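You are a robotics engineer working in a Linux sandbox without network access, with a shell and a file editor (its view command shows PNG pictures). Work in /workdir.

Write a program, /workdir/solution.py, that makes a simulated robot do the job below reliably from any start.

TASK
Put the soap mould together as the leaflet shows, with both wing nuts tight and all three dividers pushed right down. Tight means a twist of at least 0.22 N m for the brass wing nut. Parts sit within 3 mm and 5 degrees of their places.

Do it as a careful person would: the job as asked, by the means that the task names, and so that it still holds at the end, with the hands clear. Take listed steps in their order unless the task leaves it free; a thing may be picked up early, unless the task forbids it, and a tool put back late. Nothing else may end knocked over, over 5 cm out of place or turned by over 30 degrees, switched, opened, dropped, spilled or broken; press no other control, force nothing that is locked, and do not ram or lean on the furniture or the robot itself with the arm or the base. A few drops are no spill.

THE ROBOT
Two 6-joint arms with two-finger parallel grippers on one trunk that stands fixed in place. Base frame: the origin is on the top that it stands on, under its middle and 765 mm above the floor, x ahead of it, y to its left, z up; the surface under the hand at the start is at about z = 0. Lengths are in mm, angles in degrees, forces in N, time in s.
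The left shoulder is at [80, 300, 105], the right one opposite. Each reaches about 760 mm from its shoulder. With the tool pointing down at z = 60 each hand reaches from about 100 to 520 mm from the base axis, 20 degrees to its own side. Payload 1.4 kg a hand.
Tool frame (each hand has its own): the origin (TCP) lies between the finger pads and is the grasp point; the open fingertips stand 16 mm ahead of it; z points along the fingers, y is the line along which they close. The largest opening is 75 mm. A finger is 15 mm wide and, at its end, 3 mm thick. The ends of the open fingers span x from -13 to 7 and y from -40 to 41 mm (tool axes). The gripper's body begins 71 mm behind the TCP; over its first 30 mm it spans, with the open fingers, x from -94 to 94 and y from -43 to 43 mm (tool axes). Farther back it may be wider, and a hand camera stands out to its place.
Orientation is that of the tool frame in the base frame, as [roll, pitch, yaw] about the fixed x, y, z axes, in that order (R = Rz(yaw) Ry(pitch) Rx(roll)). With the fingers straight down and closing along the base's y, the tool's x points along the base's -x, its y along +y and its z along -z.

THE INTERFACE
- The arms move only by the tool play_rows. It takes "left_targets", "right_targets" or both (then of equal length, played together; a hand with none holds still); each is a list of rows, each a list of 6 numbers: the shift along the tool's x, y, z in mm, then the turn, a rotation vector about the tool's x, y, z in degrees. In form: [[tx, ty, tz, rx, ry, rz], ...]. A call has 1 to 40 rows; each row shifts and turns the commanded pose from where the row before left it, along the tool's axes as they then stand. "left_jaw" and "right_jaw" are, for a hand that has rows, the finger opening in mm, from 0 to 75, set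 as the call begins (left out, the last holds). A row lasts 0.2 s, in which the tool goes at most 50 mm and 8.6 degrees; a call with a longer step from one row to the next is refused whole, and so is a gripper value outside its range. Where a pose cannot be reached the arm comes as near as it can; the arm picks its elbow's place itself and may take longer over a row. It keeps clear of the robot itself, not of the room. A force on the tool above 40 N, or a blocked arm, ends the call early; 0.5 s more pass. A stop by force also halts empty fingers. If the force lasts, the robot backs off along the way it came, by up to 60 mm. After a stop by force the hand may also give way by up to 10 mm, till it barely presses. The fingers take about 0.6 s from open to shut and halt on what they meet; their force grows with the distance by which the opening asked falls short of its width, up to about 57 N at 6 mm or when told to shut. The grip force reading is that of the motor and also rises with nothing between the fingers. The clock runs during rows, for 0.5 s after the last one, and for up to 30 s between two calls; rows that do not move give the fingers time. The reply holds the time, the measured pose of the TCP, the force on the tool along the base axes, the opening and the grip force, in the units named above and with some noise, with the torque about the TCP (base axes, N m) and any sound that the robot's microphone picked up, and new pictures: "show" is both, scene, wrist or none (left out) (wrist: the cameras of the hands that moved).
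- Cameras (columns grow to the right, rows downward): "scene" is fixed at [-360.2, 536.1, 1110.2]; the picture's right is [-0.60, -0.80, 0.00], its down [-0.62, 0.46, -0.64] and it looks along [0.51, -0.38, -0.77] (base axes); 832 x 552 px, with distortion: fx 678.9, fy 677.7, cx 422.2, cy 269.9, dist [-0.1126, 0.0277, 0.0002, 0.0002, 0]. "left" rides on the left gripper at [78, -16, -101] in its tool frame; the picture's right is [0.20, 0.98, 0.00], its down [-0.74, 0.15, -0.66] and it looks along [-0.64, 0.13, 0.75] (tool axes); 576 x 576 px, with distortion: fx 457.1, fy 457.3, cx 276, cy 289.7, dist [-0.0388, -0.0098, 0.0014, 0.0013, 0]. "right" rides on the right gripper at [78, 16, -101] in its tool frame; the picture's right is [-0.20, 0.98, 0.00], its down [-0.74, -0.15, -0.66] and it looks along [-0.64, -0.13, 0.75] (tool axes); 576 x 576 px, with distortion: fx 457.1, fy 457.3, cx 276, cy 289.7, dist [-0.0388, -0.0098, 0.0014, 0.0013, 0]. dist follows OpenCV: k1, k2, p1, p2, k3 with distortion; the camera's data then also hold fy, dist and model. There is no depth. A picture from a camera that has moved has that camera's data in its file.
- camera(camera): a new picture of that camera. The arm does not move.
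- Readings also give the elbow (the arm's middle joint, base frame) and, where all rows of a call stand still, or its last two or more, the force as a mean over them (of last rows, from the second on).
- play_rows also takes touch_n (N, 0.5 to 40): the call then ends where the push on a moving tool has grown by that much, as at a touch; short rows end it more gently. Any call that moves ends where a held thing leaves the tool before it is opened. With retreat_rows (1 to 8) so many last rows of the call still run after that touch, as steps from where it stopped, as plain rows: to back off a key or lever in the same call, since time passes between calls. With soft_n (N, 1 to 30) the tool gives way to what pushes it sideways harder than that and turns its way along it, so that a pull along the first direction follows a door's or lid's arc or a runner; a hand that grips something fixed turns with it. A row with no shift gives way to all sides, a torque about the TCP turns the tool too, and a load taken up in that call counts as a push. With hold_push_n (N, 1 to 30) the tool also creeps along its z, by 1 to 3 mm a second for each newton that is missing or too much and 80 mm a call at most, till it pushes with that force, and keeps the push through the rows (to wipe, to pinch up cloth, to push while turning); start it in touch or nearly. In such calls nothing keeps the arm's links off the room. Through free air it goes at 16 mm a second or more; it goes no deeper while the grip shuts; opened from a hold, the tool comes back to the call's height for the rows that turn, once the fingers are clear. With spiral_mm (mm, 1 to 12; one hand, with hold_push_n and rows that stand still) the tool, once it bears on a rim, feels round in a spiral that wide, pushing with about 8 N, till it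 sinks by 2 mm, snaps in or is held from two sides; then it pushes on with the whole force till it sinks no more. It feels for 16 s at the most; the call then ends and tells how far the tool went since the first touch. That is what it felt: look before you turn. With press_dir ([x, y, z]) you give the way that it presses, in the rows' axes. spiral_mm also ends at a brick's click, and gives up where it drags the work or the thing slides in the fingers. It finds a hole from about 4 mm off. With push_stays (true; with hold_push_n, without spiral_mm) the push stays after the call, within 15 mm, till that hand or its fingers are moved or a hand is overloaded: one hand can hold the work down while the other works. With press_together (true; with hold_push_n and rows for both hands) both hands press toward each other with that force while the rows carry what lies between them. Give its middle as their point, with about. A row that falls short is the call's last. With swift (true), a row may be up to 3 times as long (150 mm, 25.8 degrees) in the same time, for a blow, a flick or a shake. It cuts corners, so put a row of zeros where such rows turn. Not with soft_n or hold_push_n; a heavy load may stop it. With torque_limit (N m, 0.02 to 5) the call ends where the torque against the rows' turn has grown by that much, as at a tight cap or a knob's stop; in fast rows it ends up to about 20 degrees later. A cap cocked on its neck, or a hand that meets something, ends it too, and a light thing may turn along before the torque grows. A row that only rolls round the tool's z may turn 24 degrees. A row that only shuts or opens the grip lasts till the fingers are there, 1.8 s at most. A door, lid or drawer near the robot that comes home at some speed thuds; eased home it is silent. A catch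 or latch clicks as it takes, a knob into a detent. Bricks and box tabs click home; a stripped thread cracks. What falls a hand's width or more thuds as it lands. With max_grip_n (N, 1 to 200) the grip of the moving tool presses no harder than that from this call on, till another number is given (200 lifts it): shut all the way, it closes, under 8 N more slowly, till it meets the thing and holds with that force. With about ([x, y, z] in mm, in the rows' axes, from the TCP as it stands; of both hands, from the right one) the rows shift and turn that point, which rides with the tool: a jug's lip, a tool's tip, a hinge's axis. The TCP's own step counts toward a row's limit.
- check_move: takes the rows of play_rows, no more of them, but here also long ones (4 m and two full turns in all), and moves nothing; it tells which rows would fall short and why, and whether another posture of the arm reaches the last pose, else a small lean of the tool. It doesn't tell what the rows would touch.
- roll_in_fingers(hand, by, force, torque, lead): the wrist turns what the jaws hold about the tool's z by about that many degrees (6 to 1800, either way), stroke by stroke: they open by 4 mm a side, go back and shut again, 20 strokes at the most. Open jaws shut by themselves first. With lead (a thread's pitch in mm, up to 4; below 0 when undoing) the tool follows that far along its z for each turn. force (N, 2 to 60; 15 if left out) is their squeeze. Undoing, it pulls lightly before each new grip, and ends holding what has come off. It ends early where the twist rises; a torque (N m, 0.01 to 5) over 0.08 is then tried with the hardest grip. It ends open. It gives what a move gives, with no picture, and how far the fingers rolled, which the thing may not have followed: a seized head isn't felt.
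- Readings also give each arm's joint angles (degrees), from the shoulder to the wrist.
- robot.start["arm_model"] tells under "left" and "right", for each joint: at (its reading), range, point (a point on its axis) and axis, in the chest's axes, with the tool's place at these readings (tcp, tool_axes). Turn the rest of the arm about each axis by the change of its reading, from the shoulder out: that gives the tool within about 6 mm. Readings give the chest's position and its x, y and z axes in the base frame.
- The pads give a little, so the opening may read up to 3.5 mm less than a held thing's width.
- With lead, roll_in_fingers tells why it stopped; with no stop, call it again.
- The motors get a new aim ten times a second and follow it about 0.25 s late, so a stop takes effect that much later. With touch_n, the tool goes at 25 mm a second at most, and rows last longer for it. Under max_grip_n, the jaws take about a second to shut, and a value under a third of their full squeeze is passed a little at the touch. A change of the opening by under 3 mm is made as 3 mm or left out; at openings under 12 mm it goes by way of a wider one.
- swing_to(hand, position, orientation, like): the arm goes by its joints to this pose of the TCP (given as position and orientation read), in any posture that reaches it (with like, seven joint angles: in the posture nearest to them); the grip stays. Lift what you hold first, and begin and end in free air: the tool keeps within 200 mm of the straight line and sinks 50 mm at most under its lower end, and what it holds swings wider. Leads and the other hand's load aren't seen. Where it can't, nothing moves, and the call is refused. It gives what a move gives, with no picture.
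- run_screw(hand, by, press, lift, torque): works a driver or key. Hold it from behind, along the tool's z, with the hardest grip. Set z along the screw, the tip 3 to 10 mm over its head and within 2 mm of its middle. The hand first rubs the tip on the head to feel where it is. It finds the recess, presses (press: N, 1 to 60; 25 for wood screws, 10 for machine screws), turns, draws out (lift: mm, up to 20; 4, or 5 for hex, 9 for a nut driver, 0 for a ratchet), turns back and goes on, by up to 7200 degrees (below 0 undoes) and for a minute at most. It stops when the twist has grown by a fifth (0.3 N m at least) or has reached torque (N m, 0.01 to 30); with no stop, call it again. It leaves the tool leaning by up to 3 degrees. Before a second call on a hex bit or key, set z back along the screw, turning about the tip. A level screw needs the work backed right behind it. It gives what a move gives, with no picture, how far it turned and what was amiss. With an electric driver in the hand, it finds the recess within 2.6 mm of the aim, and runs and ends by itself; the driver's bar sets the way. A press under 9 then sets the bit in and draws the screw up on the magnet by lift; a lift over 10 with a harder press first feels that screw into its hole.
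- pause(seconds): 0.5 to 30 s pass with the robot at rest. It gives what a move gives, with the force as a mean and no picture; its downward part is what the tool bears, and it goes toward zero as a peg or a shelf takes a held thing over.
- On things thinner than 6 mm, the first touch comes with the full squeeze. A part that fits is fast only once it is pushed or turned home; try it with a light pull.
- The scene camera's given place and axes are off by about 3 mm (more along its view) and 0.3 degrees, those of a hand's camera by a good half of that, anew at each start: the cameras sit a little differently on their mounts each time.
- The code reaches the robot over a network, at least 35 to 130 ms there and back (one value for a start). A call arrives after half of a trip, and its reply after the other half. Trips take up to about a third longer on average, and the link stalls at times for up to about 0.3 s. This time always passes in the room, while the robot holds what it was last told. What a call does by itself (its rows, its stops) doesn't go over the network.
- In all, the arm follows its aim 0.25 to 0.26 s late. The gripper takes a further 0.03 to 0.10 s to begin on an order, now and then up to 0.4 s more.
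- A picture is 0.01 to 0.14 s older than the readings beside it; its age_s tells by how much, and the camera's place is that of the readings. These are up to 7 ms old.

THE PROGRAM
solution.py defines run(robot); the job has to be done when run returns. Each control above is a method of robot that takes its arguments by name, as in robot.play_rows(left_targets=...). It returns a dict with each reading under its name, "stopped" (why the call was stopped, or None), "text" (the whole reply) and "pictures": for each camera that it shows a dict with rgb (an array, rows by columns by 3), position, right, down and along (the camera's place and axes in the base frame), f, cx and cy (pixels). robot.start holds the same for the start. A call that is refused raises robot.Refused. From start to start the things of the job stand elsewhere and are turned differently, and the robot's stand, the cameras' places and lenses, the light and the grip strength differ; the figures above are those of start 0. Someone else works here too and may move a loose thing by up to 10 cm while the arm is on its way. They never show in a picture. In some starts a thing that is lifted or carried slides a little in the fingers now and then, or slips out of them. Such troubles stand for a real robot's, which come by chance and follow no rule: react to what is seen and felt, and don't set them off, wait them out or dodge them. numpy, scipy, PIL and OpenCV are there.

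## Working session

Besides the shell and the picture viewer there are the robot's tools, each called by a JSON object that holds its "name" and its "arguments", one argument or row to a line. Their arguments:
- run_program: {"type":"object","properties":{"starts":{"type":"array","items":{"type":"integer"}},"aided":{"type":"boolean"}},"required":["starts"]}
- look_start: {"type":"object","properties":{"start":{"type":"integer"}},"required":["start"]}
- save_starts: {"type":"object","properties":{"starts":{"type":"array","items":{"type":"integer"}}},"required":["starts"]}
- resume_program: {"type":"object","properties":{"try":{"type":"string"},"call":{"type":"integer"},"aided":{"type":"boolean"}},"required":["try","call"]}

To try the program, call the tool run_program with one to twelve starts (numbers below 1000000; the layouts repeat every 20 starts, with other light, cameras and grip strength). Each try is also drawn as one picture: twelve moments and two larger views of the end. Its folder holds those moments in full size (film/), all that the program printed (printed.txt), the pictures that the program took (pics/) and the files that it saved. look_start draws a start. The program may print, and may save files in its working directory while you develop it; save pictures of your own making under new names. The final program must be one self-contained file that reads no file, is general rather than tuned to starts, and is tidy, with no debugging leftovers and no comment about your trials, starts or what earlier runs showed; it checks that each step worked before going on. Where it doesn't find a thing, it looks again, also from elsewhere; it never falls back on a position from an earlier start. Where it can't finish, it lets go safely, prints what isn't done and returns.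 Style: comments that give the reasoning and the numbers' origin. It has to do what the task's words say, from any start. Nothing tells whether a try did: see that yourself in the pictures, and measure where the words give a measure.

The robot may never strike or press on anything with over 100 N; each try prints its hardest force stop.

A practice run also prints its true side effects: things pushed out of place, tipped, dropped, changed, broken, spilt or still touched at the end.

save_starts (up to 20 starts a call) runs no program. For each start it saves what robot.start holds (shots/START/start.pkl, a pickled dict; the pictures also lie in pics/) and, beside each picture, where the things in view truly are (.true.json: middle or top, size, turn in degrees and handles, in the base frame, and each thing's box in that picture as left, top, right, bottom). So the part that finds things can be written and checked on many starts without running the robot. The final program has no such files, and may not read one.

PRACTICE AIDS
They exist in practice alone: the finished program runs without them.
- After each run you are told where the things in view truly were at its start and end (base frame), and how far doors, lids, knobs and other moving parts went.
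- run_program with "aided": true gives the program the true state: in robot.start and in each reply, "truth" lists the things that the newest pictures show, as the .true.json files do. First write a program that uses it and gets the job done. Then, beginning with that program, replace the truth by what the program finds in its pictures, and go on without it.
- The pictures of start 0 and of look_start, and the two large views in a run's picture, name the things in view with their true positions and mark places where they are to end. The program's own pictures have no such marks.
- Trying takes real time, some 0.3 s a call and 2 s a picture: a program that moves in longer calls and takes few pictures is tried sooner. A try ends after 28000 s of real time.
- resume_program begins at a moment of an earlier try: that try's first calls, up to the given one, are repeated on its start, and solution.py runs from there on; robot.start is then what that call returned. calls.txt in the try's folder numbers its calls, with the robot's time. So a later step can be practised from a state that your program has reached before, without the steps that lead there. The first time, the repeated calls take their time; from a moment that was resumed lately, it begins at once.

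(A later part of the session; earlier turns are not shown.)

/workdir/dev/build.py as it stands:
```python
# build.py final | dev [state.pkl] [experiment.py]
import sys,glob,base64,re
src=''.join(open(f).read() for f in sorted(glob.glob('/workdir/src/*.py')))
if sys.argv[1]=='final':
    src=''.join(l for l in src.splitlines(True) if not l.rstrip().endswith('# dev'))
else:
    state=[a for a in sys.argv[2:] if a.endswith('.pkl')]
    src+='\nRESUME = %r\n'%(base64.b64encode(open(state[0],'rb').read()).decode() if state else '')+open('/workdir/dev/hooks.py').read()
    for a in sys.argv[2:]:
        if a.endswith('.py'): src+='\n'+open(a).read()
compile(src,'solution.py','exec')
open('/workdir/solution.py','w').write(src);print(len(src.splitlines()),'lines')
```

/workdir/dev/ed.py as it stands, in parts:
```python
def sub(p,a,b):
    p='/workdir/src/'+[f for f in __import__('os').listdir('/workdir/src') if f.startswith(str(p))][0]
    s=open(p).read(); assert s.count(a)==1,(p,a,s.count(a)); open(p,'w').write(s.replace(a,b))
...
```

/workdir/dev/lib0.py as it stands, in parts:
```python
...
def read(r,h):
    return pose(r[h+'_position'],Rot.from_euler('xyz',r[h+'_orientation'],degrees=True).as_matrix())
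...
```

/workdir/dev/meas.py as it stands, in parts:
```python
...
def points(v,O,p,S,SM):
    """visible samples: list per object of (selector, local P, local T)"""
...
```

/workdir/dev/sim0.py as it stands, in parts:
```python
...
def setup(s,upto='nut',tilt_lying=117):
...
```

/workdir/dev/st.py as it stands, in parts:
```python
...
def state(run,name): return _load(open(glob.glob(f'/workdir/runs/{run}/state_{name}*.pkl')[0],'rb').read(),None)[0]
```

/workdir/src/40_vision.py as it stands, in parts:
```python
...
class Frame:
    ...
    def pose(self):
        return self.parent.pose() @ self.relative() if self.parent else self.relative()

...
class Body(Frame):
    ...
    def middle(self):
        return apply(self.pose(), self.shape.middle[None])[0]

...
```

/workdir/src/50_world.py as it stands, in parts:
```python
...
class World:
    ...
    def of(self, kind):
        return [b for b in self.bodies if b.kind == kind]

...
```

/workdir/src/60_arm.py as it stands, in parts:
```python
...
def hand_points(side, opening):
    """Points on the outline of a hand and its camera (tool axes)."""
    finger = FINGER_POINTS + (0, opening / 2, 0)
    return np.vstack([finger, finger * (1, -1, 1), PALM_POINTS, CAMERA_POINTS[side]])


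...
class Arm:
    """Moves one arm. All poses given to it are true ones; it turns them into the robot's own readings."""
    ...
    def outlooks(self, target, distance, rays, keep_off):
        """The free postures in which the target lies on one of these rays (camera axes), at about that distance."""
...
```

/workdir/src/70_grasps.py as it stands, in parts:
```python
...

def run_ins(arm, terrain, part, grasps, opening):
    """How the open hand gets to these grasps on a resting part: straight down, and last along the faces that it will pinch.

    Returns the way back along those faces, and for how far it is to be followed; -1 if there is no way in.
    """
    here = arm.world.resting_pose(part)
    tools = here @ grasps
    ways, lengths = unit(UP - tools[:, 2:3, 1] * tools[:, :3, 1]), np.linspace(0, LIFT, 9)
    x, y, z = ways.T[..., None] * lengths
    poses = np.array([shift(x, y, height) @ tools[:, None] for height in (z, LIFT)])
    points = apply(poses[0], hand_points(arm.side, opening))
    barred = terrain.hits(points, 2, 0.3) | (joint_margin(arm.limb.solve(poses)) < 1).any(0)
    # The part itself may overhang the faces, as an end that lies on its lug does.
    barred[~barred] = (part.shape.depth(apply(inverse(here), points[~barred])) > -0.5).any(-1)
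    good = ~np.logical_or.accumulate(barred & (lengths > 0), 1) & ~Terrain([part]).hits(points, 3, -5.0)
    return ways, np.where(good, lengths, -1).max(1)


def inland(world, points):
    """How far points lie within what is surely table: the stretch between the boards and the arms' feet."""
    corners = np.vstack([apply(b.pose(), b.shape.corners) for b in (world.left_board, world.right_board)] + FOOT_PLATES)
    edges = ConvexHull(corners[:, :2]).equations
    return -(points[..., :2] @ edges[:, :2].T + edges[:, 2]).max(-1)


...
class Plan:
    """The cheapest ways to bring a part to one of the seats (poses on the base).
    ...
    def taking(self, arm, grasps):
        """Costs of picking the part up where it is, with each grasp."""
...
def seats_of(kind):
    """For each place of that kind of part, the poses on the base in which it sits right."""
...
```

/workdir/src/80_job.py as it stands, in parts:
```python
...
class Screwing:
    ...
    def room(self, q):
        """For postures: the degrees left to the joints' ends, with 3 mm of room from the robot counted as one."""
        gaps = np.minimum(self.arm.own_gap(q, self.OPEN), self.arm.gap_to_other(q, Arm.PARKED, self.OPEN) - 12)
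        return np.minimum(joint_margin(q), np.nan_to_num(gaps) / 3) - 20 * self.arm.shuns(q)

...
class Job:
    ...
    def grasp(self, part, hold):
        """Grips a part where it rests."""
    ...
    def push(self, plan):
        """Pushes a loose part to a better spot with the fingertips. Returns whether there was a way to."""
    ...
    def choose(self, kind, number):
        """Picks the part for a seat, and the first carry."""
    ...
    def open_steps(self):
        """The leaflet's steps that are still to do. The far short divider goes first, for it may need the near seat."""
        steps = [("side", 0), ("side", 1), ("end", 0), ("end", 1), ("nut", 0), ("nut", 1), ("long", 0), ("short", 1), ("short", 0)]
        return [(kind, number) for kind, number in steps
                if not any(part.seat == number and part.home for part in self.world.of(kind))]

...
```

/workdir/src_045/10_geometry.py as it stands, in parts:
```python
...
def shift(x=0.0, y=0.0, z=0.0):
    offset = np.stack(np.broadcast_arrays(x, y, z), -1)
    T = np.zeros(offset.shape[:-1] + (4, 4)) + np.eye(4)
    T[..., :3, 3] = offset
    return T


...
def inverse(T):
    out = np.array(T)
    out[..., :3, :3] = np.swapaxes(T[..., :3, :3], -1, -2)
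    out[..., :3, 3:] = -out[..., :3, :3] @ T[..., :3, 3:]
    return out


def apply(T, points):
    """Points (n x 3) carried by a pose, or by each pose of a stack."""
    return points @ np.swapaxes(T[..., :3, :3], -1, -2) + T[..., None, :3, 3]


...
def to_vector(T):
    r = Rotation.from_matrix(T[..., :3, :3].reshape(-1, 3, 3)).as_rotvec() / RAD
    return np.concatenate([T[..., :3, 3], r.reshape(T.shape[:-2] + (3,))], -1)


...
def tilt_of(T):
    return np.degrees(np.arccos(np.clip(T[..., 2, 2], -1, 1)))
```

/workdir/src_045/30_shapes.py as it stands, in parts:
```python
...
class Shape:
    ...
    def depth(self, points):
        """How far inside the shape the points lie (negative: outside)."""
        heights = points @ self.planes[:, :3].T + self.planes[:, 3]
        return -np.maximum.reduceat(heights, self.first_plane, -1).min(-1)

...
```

```bash
cd /workdir && python3 dev/build.py dev && cat dev/t59.py; echo ------; cat dev/t60.py; echo -----; cat dev/t57.py; echo ----; cat dev/replay.py; cat dev/st.py; (OPENBLAS_NUM_THREADS=1 timeout 500 python3 dev/mj.py end "range(0,40)" > /tmp/mj_end.txt 2>&1 &) ; OPENBLAS_NUM_THREADS=1 timeout 500 python3 dev/fake.py 13 2>&1 | tail -3
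```

```text
3065 lines
import os; os.environ['OPENBLAS_NUM_THREADS']='1'
exec(open('/workdir/dev/sim0.py').read())
w,arms=setup(4,'nut')
for a in arms: a.limb.joints.q=Arm.PARKED
a=arms[1]; nut=w.of('nut')[1]
for xy in ((197,-288),(150,-300),(130,-260),(110,-200),(20,-150),(430,0),(520,-300),(0,-400)):
    lay(w,nut,xy,30,117); t=nut.middle(); unlike=[]; print(xy,end=' ')
    for k in range(3):
        q=a.viewpoint(t,[nut]*(k>0),170,unlike)
        if q is None: print(None,end=' '); continue
        C=a.limb.frames(q)[-1]@a.limb.camera.relative(); unlike.append(unit(t-C[:3,3])); print(unlike[-1].round(2),apply(inverse(C),t[None])[0].round(),end=' | ')
    print()
------
exec(open('/workdir/dev/replay.py').read())
job=state_at('045_start104',204); a=job.right; w=job.world
r=[r for n,nm,k,r in pickle.load(open('/workdir/runs/045_start104/replies.pkl','rb')) if n==204][0]
F,M=np.array(r['right_force']),np.array(r['right_wrist_torque'])*1000
p=np.cross(F,M)/(F@F); print('F',F,'M',M,'line point',a.pose()[:3,3]+p,'dir',unit(F))
for s in (-20,0,20,40,60): print(s,apply(inverse(a.pose()),(a.pose()[:3,3]+p+s*unit(F))[None])[0].round(),(a.pose()[:3,3]+p+s*unit(F)).round())
H=hand_points(-1,47); P=apply(a.pose(),H)
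for b in w.known():
    d=b.shape.depth(apply(inverse(b.pose()),P)); i=d.argmax()
    if d[i]>-25: print(b.kind,d[i].round(1),H[i],P[i].round())
S=Shape(hand_pieces(47)+camera_pieces(-1),step=50)
for b in w.known():
    Q=apply(b.pose(),b.shape.points); d=S.depth(apply(inverse(a.pose()),Q)); i=d.argmax()
    if d[i]>-25: print('rev',b.kind,d[i].round(1),Q[i].round(),apply(inverse(a.pose()),Q)[i].round())
print('link',a.link_gap(a.limb.joints.q,a.terrain()),to_vector(a.pose()),a.pose()[:3,2])
-----
exec(open('/workdir/dev/replay.py').read())
def pics(run,job,calls):
    run='/workdir/runs/'+run
    for n,nm,k,r in pickle.load(open(run+'/replies.pkl','rb')):
        if nm=='play_rows' and n<=max(calls):
            for l in job.world.limbs.values(): l.note(r)
        if n in calls:
            (c,p),=r['pictures'].items(); p['rgb']=cv2.imread(files_of(run)[n])[...,::-1].copy(); yield n,c,p
if sys.argv[1]=='94':
    job,_=resume('043_start94',521); w=job.world
    for n,c,p in pics('043_start94',job,[546,550,554]):
        w.see(w.view(c,p)); print(job.left.limb.joints.q)
    print(open('/tmp/rp/log.txt').read())
if sys.argv[1]=='82':
    def dev(*a): print(*a)
    for calls in eval(sys.argv[2]):
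        job,_=resume('043_start82',523); w=job.world; end=[b for b in w.of('end') if not b.known][0]; h=Hunt(w,end); print(calls)
        for n,c,p in pics('043_start82',job,calls):
            w.see(w.view(c,p)); t=time.time(); h.add(c,p,np.array([316.5,-54,20])); print('  %.0fs'%(time.time()-t))
----
# exec(open('/workdir/dev/replay.py').read()); job=resume('runs/006_start0', 56); job.run()
import os; os.environ.setdefault('OPENBLAS_NUM_THREADS','1')
exec(open('/workdir/dev/env.py').read())
RESUME=''
exec(compile(open('/workdir/dev/hooks.py').read(),'hooks','exec'))
_F={}
def files_of(run):
    if run not in _F:
        R=[r[0] for r in pickle.load(open(run+'/replies.pkl','rb')) if r[3]['pictures']]
        fs=sorted(glob.glob(run+'/pics/*.png'),key=lambda f:int(f.split('/')[-1].split('_')[0]))
        _F[run]=dict(zip(R[::-1],fs[::-1]))
    return _F[run]
class Done(Exception): pass
class Fake:
    class Refused(Exception): pass
    def __init__(s,run,after=0):
        s.run=run; R=pickle.load(open(run+'/replies.pkl','rb')); s.R=[r for r in R if r[0]>after]; s.stop=1e9
        s.start=pickle.load(open(run+'/start.pkl','rb')) if os.path.exists(run+'/start.pkl') else None
    def __getattr__(s,name):
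        def call(**kw):
            if not s.R or s.R[0][0]>s.stop: raise Done()
            n,nm,k,r=s.R.pop(0)
            assert nm==name,(n,nm,name)
            for c,p in r['pictures'].items(): p['rgb']=cv2.imread(files_of(s.run)[n])[...,::-1].copy()
            return r
        return call
def resume(run,call=0,stop=1e9):
    run=run if run.startswith('/') else '/workdir/runs/'+run
    os.makedirs('/tmp/rp',exist_ok=True); os.system('rm -f /tmp/rp/*'); _D['dir']='/tmp/rp'
    f=Fake(run,call); f.stop=stop; spy=_Spy(f)
    if not call: return Job(spy),{}
    job,_D['calls'],extra=_load(open(sorted(glob.glob(run+'/state_%d_*'%call))[0],'rb').read(),spy)
    return job,extra
def picture_of(run,n):
    run=run if run.startswith('/') else '/workdir/runs/'+run
    f=files_of(run)[n]; p=json.load(open(f[:-4]+'.json')); p['rgb']=cv2.imread(f)[...,::-1].copy(); return f[:-4].split('_')[-1],p
def state_at(run,call):
    "the last checkpoint before a call, with the arms' readings of that call"
    ns=[int(f.split('state_')[1].split('_')[0]) for f in glob.glob(f'/workdir/runs/{run}/state_*')]
    job,extra=resume(run,max(n for n in ns if n<=call))
    r=[r for n,nm,k,r in pickle.load(open(f'/workdir/runs/{run}/replies.pkl','rb')) if n<=call and 'left_position' in r][-1]
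    for a in job.arms: a.limb.note(r); a.aim=a.limb.read; a.jaw=a.limb.opening
    return job
import os; os.environ.setdefault('OPENBLAS_NUM_THREADS','1')
exec(open('/workdir/dev/sim0.py').read())
RESUME=''
exec(open('/workdir/dev/hooks.py').read()); _D['dir']='/tmp'
def state(run,name): return _load(open(glob.glob(f'/workdir/runs/{run}/state_{name}*.pkl')[0],'rb').read(),None)[0]
444 tight 0.02 (np.float64(49.00000000000071), np.float64(0.65625)) [256. 128.   0.   0.   0.  91.]
The mould is together.
13 calls 643 open []  Lsi12 Lsi12 Len30 Ren30 Len30 Rnu45 Rnu45 Rnu45 Lnu18 Llo4 Rsh4 Lsh4 Rsh4 59s
```

```bash
cd /workdir && cat > dev/t61.py <<'EOF'
import os; os.environ['OPENBLAS_NUM_THREADS']='1'
exec(open('/workdir/dev/sim0.py').read())
w,arms=setup(4,'short')
for a in arms: a.limb.joints.q=Arm.PARKED
for lost in (False,True):
    w.of('short')[0].known=not lost
    for x in range(50,560,100):
        print(x,' '.join('%4d'%sum(len(a.outlooks(np.array([x,y,20.]),270,a.RAYS[:1],())) or -len(a.outlooks(np.array([x,y,20.]),270,a.RAYS,()))*(np.sign(y)==a.side) for a in arms) for y in range(-500,501,100)))
    print()
EOF
python3 dev/t61.py; grep -E "FAIL|TOTAL" /tmp/mj_end.txt; wc -l /tmp/mj_end.txt
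```

```text
50   49  -45   12   -9   48   58   47  -11   13  -44   53
150   61  -74  -24  -53  103  130  104  -65  -25  -89   64
250   87   53   53   82  102  138  109   77   54   61   90
350  109   91   95   99   82   90   78   81  100  102  112
450   91   86   94   91   82   79   82   98  113  102   99
550   64   67   64   57   43   48   45   61   69   73   68

50   46  -48    6  -15   32   31   35  -15    8  -47   50
150   61  -76  -30  -41   76   91   79  -48  -32  -91   62
250   76   49   43   57   41   42   33   28   43   53   81
350   89   51   45   60   35   30   31   32   70   79   93
450   64   47   41   45   30   18   24   38   71   68   71
550   39   39   33   22   19   19   22   25   36   45   46

22 /tmp/mj_end.txt
```

```bash
cd /workdir && cat > dev/t62.py <<'EOF'
exec(open('/workdir/dev/st.py').read())
job=state('045_start104','188')
t=time.time()
plan,carry=job.choose('end',job.open_steps()[0][1])
print(job.open_steps()[0],carry.cost,carry.hold.width,carry.hold.arm.name,to_vector(carry.hold.grasp),plan.part.middle(),tilt_of(plan.part.pose()),time.time()-t)
if carry.cost>Plan.PUSH: print(plan.push(job.left.random,0))
EOF
python3 dev/t62.py; ls runs/045_start123 | grep state | tr '\n' ' '; sleep 60; grep -E "FAIL|TOTAL" /tmp/mj_end.txt; wc -l /tmp/mj_end.txt
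```

```text
('end', 1) 8.137643662595657 29.5 right [  0.   -19.77  55.79 110.4  110.4  -29.58] [ 329.89 -147.99   16.32] 39.79942351844227 0.5344383716583252
state_101_side.pkl state_124_hover.pkl state_134_side.pkl state_162_end_stuck.pkl state_191_end.pkl state_226_side.pkl state_25_survey.pkl state_271_side.pkl state_276_side_stuck.pkl state_291_side.pkl state_312_side.pkl state_317_side_stuck.pkl state_332_side.pkl state_354_side.pkl state_357_side_stuck.pkl state_373_side.pkl state_400_side.pkl state_405_side_stuck.pkl state_420_side.pkl state_441_side.pkl state_446_side_stuck.pkl state_462_side.pkl state_485_side.pkl state_488_side_stuck.pkl state_505_side.pkl state_528_side.pkl state_533_side_stuck.pkl state_548_side.pkl state_91_hover.pkl 39 /tmp/mj_end.txt
```

```bash
cd /workdir && grep -n "carry\|TROUBLE" runs/045_start104/printed.txt | head -12; ls runs/045_start104 | head -30 | tr '\n' ' '; grep -n "carry\|TROUBLE" runs/045_start104/log.txt | head -12;  grep -E "FAIL|TOTAL" /tmp/mj_end.txt
```

```text
calls.txt film film.png log.txt o0000_left.jpg o0000_right.jpg o0000_scene.jpg o0008_left.jpg o0009_right.jpg o0009_scene.jpg o0013_left.jpg o0016_left.jpg o0020_right.jpg o0024_right.jpg o0030_right.jpg o0035_right.jpg o0041_right.jpg o0046_right.jpg o0050_right.jpg o0056_left.jpg o0058_left.jpg o0062_left.jpg o0067_left.jpg o0070_right.jpg o0075_right.jpg o0079_left.jpg o0080_right.jpg o0093_left.jpg o0095_left.jpg o0099_left.jpg 31:50 62s carry side left 0.00 True [-2.0 0.0 39.0 0.0 180.0 0.0] [348.9 29.1 15.7 0.0 0.1 -93.9]
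52:80 96s carry side left 0.00 True [-2.0 0.0 39.0 0.0 180.0 0.0] [245.8 36.6 15.7 -0.0 0.0 -93.9]
53:85 100s TROUBLE the left arm fell short
55:85 100s carry side left 0.41 True [-3.5 0.0 38.5 0.0 170.0 0.0] [245.8 36.6 15.7 -0.0 0.0 -93.9]
75:118 138s carry end right 1.16 True [-0.0 -33.1 43.7 -122.0 122.0 10.7] [289.8 -65.9 19.8 0.0 0.1 -4.0]
83:143 162s TROUBLE the DROP end 6 13
84:144 163s TROUBLE the end slipped from the fingers
92:153 181s carry end right 1.16 True [-0.0 -33.1 43.7 -122.0 122.0 10.7] [289.7 -65.4 20.0 -0.0 0.1 -4.0]
118:188 228s carry end right 5.40 True [0.0 -17.3 49.7 110.4 110.4 -29.6] [302.9 132.9 20.1 0.1 -0.1 176.2]
122:197 242s TROUBLE the right arm was stopped: stopped in row 2 (right hand): the force on the tool passed its limit at 50 N (the readings are from after the stop); the commanded pose is now the measured one
124:198 243s carry end right 5.40 True [0.0 -17.3 49.7 110.4 110.4 -29.6] [302.9 133.2 20.1 0.2 -0.1 176.2]
128:206 250s TROUBLE the right arm was stopped: stopped in row 2 (right hand): the force on the tool passed its limit at 52 N (the readings are from after the stop); the commanded pose is now the measured one
TOTAL end 40 40 147s
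```

```bash
cd /workdir && cat >> dev/t62.py <<'EOF'
h=carry.hold; part=plan.part; a=h.arm
(way,),(L,)=run_ins(a,plan.terrain,part,h.grasp[None],h.opening); print(way,L)
for d in range(0,41,4):
    P=apply(shift(*(d*way))@part.pose()@h.grasp,hand_points(a.side,h.opening)); D=part.shape.depth(apply(inverse(part.pose()),P)); print(d,D.max().round(1),hand_points(a.side,h.opening)[D.argmax()])
print(part.pose().round(2)); print((part.pose()@h.grasp).round(2))
EOF
python3 dev/t62.py; sed -n 125,230p src/30_shapes.py
```

```text
('end', 1) 8.137643662595657 29.5 right [  0.   -19.77  55.79 110.4  110.4  -29.58] [ 329.89 -147.99   16.32] 39.79942351844227 0.561352014541626
[ 0. -0.  1.] 40.0
0 -5.5 [  4.4  -24.85  -9.  ]
4 -5.1 [  7.   -26.75   0.  ]
8 -2.6 [  7.   -26.75   0.  ]
12 -4.0 [ 7.   24.05  8.  ]
16 -1.7 [ 7.   24.05  8.  ]
20 -2.9 [  7.   -24.05  16.  ]
24 -0.9 [ 7.   24.05 16.  ]
28 -3.9 [  7.   -24.05  16.  ]
32 -7.0 [ 7.   24.05 16.  ]
36 -10.1 [  7.   -24.05  16.  ]
40 -13.2 [ 7.   24.05 16.  ]
[[   1.      0.03   -0.02  330.96]
 [  -0.04    0.77   -0.64 -119.72]
 [  -0.      0.64    0.77    3.45]
 [   0.      0.      0.      1.  ]]
[[   0.04    1.      0.01  329.05]
 [   0.98   -0.04    0.17 -170.58]
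 [   0.17   -0.     -0.99   33.66]
 [   0.      0.      0.      1.  ]]
NUT_LYING = 117.0               # the tilt at which a nut rests on its boss and both wings


def base_shape():
    """It is 280 x 170, but its rounded edges show 0.4 mm further in."""
    length, width = 139.6, 84.6
    groove, upper = both(6.35, GROOVE_Y), (GROOVE_FLOOR, BASE_TOP)
    pieces = [box(both(length), both(width), (0.5, GROOVE_FLOOR)), box(both(length), both(groove[0]), upper)]
    for s in (-1, 1):
        pieces += [box(both(length), (s * groove[1], s * width), upper), rod(s * STUD_X, 0, 3.9, (BASE_TOP, STUD_TOP - 1))]
        pieces += [box((t * 120.9, t * length), (s * groove[0], s * groove[1]), upper) for t in (-1, 1)]
    return Shape(pieces)


def end_shape():
    """The lug lies toward -y, the two ribs toward +y."""
    lug = box(both(14.75), (-37, -6), (44, 56))
    ribs = [box((s * 2.45, s * 7.45), (6, 10), (0, 54)) for s in (-1, 1)]
    plate = comb(150, 12, 56, both(GROOVE_Y), 12.8, (0, 29))
    return Shape(plate + [lug] + ribs, [(circle(0, NOTCH_X - STUD_X, 56, 4.7, 12), UP)])


def nut_shape():
    """z is the thread's axis and the wings lie along x."""
    wing = ((7.9, 4), (19.5, 8.5), WING_TIP, (20, 22.5), (12, 21.8), (7.9, 13))
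    wings = [np.array([(s * r, y, z) for r, z in wing for y in both(2.25)]) for s in (-1, 1)]
    bore = [(circle(0, 0, 11, 4.3, 12), UP), (circle(0, 0, 0, 4.3, 12), (0, 0, -1))]
    return Shape([rod(0, 0, 8.8, (0, 11))] + wings, bore, step=1.5, colour="brass")


def board_shape(racks):
    """A felt board with racks, each two rails: (x, y, length, gap)."""
    rails = [box(both(length / 2, x), (y + s * gap / 2, y + s * (gap / 2 + 6.2)), (BOARD_TOP, 23))
             for x, y, length, gap in racks for s in (-1, 1)]
    felt = np.array([(132.2 * x, 102.2 * y, BOARD_TOP) for x, y in ((1, 1), (-1, 1), (-1, -1), (1, -1), (1, 1))])
    shape = Shape([box(both(140), both(110), (0, BOARD_TOP))] + rails, [(felt, UP)])
    shape.colours[(np.abs(shape.skin) < felt[0] + 0.01).all(1)] = COLOURS.index("felt")
    return shape


def leaflet_shape():
    """A panel that leans back; it is cut into strips so that a map of heights shows the slope."""
    zs = np.linspace(0, 265, 12)
    return Shape([np.array([(x, y, z) for z in pair for x in both(210) for y in both(2, 94 - 0.575 * z)])
                  for pair in zip(zs, zs[1:])], step=8.0, colour="white")


# Where the parts stand on their boards.
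LEFT_RACKS = {"side": [(0, 0), (0, 70)], "long": [(0, -70)]}
RIGHT_RACKS = {"end": [(40, 75), (40, 5)], "short": [(-60, -78), (65, -78)]}

SHAPES = {
    "base": base_shape(),
    "side": Shape(comb(240, 12, 60, both(NOTCH_X), 13, (32, 60))),
    "end": end_shape(),
    "long": Shape(comb(185, 4, 68, both(SLOT_X), 4.7, (34, 68)), colour="white"),
    "short": Shape(comb(88.5, 4, 68, [0], 4.8, (0, 34)), colour="blue"),
    "nut": nut_shape(),
    "left board": board_shape([(x, y, 140, 12.3) for x, y in LEFT_RACKS["side"]]
                              + [(x, y, 120, 4.3) for x, y in LEFT_RACKS["long"]]),
    "right board": board_shape([(x + d, y, 15.6, 12.7) for x, y in RIGHT_RACKS["end"] for d in both(28.2)]
                               + [(x, y, 70, 4.5) for x, y in RIGHT_RACKS["short"]]),
    "leaflet": leaflet_shape(),
}

# The tilts about its length at which a part can come to rest: standing, lying, and leaning on something.
# The other things only stand.
RESTS = {"side": [(0, 180), (90,), (45, 70, 110, 135)],
         "end": [(0, 180), (55, -90), (-50, 90, -130)],
         "long": [(0,), (90,), (30, 60, 120, 150)],
         "short": [(0,), (90,), (30, 60, 120, 150)],
         "nut": [(0, 180), (65, 90, NUT_LYING)]}

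# The robot's own outline. A finger (that on +y, its pad at y = 0) has at each
# z its back x, the y of its inner face and the y of its outer face.
FINGER_FRONT = 4.4
FINGER_TIP = 17.0
FINGER_PROFILE = ((FINGER_TIP, -6, 0.3, 1.8), (15, -9, 0.3, 3.5), (1, -21.4, 0.4, 6.2), (-9, -30.6, 1.1, 8),
                  (-19, -39.7, 1.7, 12), (-34, -53.6, 2.7, 18.4), (-50, -70, 3, 24), (-71, -94, 3, 29))
FINGER = [np.array([(x, y, z) for z, back, *ys in pair for x in (back, FINGER_FRONT) for y in ys])
          for pair in zip(FINGER_PROFILE, FINGER_PROFILE[1:])]
PALM = [box((-94, 8), both(45), (-92, -66)), rod(-44, 0, 31, (-200, -92), 8)]
MAST = [rod(0, 0, 45, (0, 100), 12), np.vstack([circle(0, 0, 75, 26), circle(-162, 0, 545, 26)]),
        box((-190, -65), both(55), (540, 715))]
FOOT_PLATES = [box(both(36, 60), both(104, 300 * side), (0, 20)) for side in (-1, 1)]


def hand_pieces(opening):
    return [(p + (0, opening / 2, 0)) * (1, s, 1) for p in FINGER for s in (-1, 1)] + PALM


def camera_pieces(side):
    """The camera's case behind its lens, and the bracket that carries it."""
    return [box((65, 105), both(22, -16 * side), (-132, -88)), box((-15, 70), both(18), (-135, -112))]


def arm_balls(frames):
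    """Centres and radii of balls that cover the arm from its foot to the wrist, whose motor stands out."""
    def point(link, *xyz):
        return apply(frames[link], np.array([xyz], float))[..., 0, :]

    links = ((point(0, 0, 0, 0), point(1, 0, 0, 0), 3, 48), (point(1, 0, 0, 0), point(2, 0, 0, 0), 8, 42),
             (point(2, FOREARM[0], 0, 0), point(3, 0, 0, 0), 8, 38), (point(3, 0, 0, 0), point(4, 0, 0, 0), 2, 45),
             (point(3, -66, 0, 70), point(4, 0, 0, 0), 1, 46))
    centres = [a + (b - a) * t for a, b, count, _ in links for t in np.linspace(0, 1, count)]
    return np.stack(centres, -2), np.array([r for _, _, count, r in links for _ in range(count)], float)
```

```bash
cd /workdir && python3 - <<'EOF'
exec(open('dev/ed.py').read())
sub(70,'''    barred[~barred] = (part.shape.depth(apply(inverse(here), points[~barred])) > -0.5).any(-1)
''','''    room = -part.shape.depth(apply(inverse(here), points)).max(-1)
    barred |= room < np.minimum(room[:, :1] - 0.5, 2)
''')
EOF
python3 dev/build.py dev; cat dev/sim0.py; cat dev/env.py; cat > dev/t63.py <<'EOF'
import os; os.environ['OPENBLAS_NUM_THREADS']='1'
exec(open('/workdir/dev/sim0.py').read())
new=run_ins
src=open('/workdir/src/70_grasps.py').read(); src=src[src.index('def run_ins('):src.index('def inland(')].replace("    barred |= room","    #")
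exec(src); old=run_ins
for s in range(0,20,int(sys.argv[1])):
  out=[]
  for kind in ('side','end','nut','long','short'):
    w,arms=setup(s,kind)
    for a in arms: a.limb.joints.q=Arm.PARKED
    for part in w.of(kind):
        plan=Plan(arms,w,part,seats_of(kind)[0]); c=[]
        for run_ins in (old,new):
            t=np.concatenate([plan.taking(*o) for o in plan.options]); c.append(np.isfinite(t).sum())
        out.append('%s %d/%d'%(kind,c[1],c[0]))
  print(s,*out,flush=True)
EOF
time python3 dev/t63.py 3
```

```text
3066 lines
exec(open('/workdir/dev/env.py').read())
def setup(s,upto='nut',tilt_lying=117):
    start=pickle.load(open(f'/workdir/shots/{s}/start.pkl','rb'));w=World(start);tr=truth(s)
    for b in w.bodies[:4]:
        t=[t for t in tr if t['name']==NAMES[b.kind]][0];b.place(None,shift(*t['centre'][:2])@turn(Z,t['yaw']+(90 if 'board' in b.kind else 180)),np.zeros(6))
    for b,t in zip(w.of('nut'),[t for t in tr if 'nut' in t['name']]*2):
        lay(w,b,t['centre'][:2],t['yaw'],tilt_lying if t['tilt']>60 else 0)
    for b in w.bodies: b.known=True
    arms=[Arm(None,w,n) for n in('left','right')];arms[0].other,arms[1].other=arms[1],arms[0]
    for kind in('side','end','nut','long','short'):
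        if kind==upto: break
        for part,seats in zip(w.of(kind),seats_of(kind)): part.place(w.base,seats[0],np.zeros(6));part.seat=0
    return w,arms
def lay(w,b,xy,yaw,tilt):
    T=shift(*xy)@turn(Z,yaw)@turn(X,tilt)@shift(*-b.shape.middle)
    P=apply(T,b.shape.corners);b.place(None,shift(z=(Terrain(w.bodies[:3]).under(P)-P[:,2]).max())@T,np.zeros(6))
def topview(w):
    h=Terrain(w.known()).heights[260:860,200:1320]
    return cv2.applyColorMap(np.uint8(np.sqrt(h.clip(0,100))*25),cv2.COLORMAP_VIRIDIS)[::-1,::-1].copy()
import sys,pickle,json,glob,time,os
for _f in sorted(glob.glob('/workdir/src/[1-8]*.py')): exec(compile(open(_f).read(),_f,'exec'))
def dev(*a): pass
def checkpoint(*a,**k): pass
np.set_printoptions(precision=2,suppress=True,linewidth=200)
def overlay(w,view,z=1.,bodies=None,mask=True):
    im=view.rgb[...,::-1].copy()
    if mask:
        m=np.isfinite(view.blocked).astype(np.uint8); im[(m-cv2.erode(m,np.ones((3,3))))>0]=(255,255,0)
    im=cv2.resize(im,None,fx=z,fy=z,interpolation=cv2.INTER_CUBIC)
    c=Contour(view,view.camera.pose(),bodies or w.known(),w.known()); a=agreement(*view.match(c.pixels,c.bins),1.5)
    for u,k in zip((c.pixels+.5)*z-.5,a): cv2.circle(im,tuple(np.round(u*16).astype(int)),13,(255,0,255) if k<.4 else (0,255,0),-1,cv2.LINE_AA,4)
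    return im
def sheet(ims,cols,out='/workdir/v/a.png',scale=1):
    H=max(i.shape[0] for i in ims);W=max(i.shape[1] for i in ims)
    ims=[cv2.copyMakeBorder(i,0,H-i.shape[0],0,W-i.shape[1],cv2.BORDER_CONSTANT) for i in ims]
    while len(ims)%cols: ims.append(np.zeros_like(ims[0]))
    im=np.vstack([np.hstack(ims[i:i+cols]) for i in range(0,len(ims),cols)])
    cv2.imwrite(out,cv2.resize(im,None,fx=scale,fy=scale,interpolation=cv2.INTER_AREA) if scale!=1 else im)
NAMES={'base':'soap mould base','left board':'left soap mould parts board','right board':'right soap mould parts board','leaflet':'soap mould leaflet','side':'soap mould side','end':'soap mould end','long':'long soap divider','short':'short soap divider','nut':'brass wing nut'}
def truth(s): return json.load(open(f'/workdir/shots/{s%20}/pics/000_scene.true.json'))['things']
0 side 141/141 side 140/140 end 212/213 end 241/241 nut 20/20 nut 37/37 long 203/203 short 196/196 short 225/225
3 side 131/131 side 142/142 end 204/205 end 229/229 nut 39/39 nut 12/12 long 183/183 short 60/60 short 251/251
6 side 108/108 side 221/221 end 272/275 end 228/228 nut 53/53 nut 33/33 long 97/97 short 68/68 short 251/251
9 side 158/158 side 254/254 end 282/287 end 232/232 nut 37/37 nut 40/40 long 118/118 short 122/122 short 257/257
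12 side 170/170 side 191/191 end 217/219 end 224/225 nut 44/44 nut 44/44 long 179/179 short 163/163 short 229/229
15 side 182/182 side 191/191 end 224/224 end 226/229 nut 53/53 nut 22/22 long 177/177 short 155/155 short 249/249
18 side 179/179 side 201/201 end 206/206 end 214/217 nut 81/81 nut 37/37 long 174/174 short 137/137 short 249/249
real	0m49.141s
user	0m43.651s
sys	0m4.605s
```

```bash
cd /workdir && python3 dev/t62.py | head -14; (timeout 500 python3 dev/mj.py end "range(0,40)" > /tmp/mj_end.txt 2>&1 &) ; OPENBLAS_NUM_THREADS=1 timeout 500 python3 dev/fake.py 14 drop end 55 150 2>&1 | tail -2;  OPENBLAS_NUM_THREADS=1 timeout 500 python3 dev/fake.py 18 2>&1 | tail -2; sleep 20; grep -E "FAIL|TOTAL" /tmp/mj_end.txt; wc -l /tmp/mj_end.txt
```

```text
('end', 1) 9.175247735192736 29.5 right [  0.   -25.77  55.79 110.4  110.4  -29.58] [ 329.89 -147.99   16.32] 39.79942351844227 0.5381669998168945
[ 0. -0.  1.] 40.0
0 -9.3 [  7.   -24.05   0.  ]
4 -8.9 [ 4.4  24.85 -9.  ]
8 -8.6 [ 7.   26.75  0.  ]
12 -6.0 [  7.   -24.05   0.  ]
16 -7.5 [ 7.   24.05  8.  ]
20 -4.9 [ 7.   24.05  8.  ]
24 -6.3 [  7.   -24.05  16.  ]
28 -3.9 [ 7.   24.05 16.  ]
32 -7.0 [ 7.   24.05 16.  ]
36 -10.1 [ 7.   24.05 16.  ]
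40 -13.2 [ 7.   24.05 16.  ]
[[   1.      0.03   -0.02  330.96]
The mould is together.
14 calls 623 open []  Lsi12 Lsi12 Ren30 Ren30 Ren56 Len30 Rnu45 Lnu45 Llo4 Rsh4 Lsh4 Rsh4 37s
The mould is together.
18 calls 596 open []  Lsi12 Lsi12 Ren30 Ren30 Len30 Lnu45 Rnu45 Lnu45 Llo4 Rsh4 Rsh4 34s
27 /tmp/mj_end.txt
```

```bash
cd /workdir && sleep 45; grep -E "FAIL|TOTAL" /tmp/mj_end.txt; python3 dev/build.py final && cp solution.py dev/final_046.py && cp -r src src_046 && python3 -m pyflakes solution.py 2>&1 | head; grep -c "dev" solution.py
```

```text
2939 lines
python3.13: No module named pyflakes
1
```

```bash
cd /workdir && grep -n "dev" solution.py; sleep 30; grep -E "FAIL|TOTAL" /tmp/mj_end.txt; tail -2 /tmp/mj_end.txt
```

```text
720:    """Fits the estimate to one picture. It works in z, the change counted in standard deviations."""
TOTAL end 40 40 146s
39 ok (200,-78,48 t94) c19 w56
TOTAL end 40 40 146s
```

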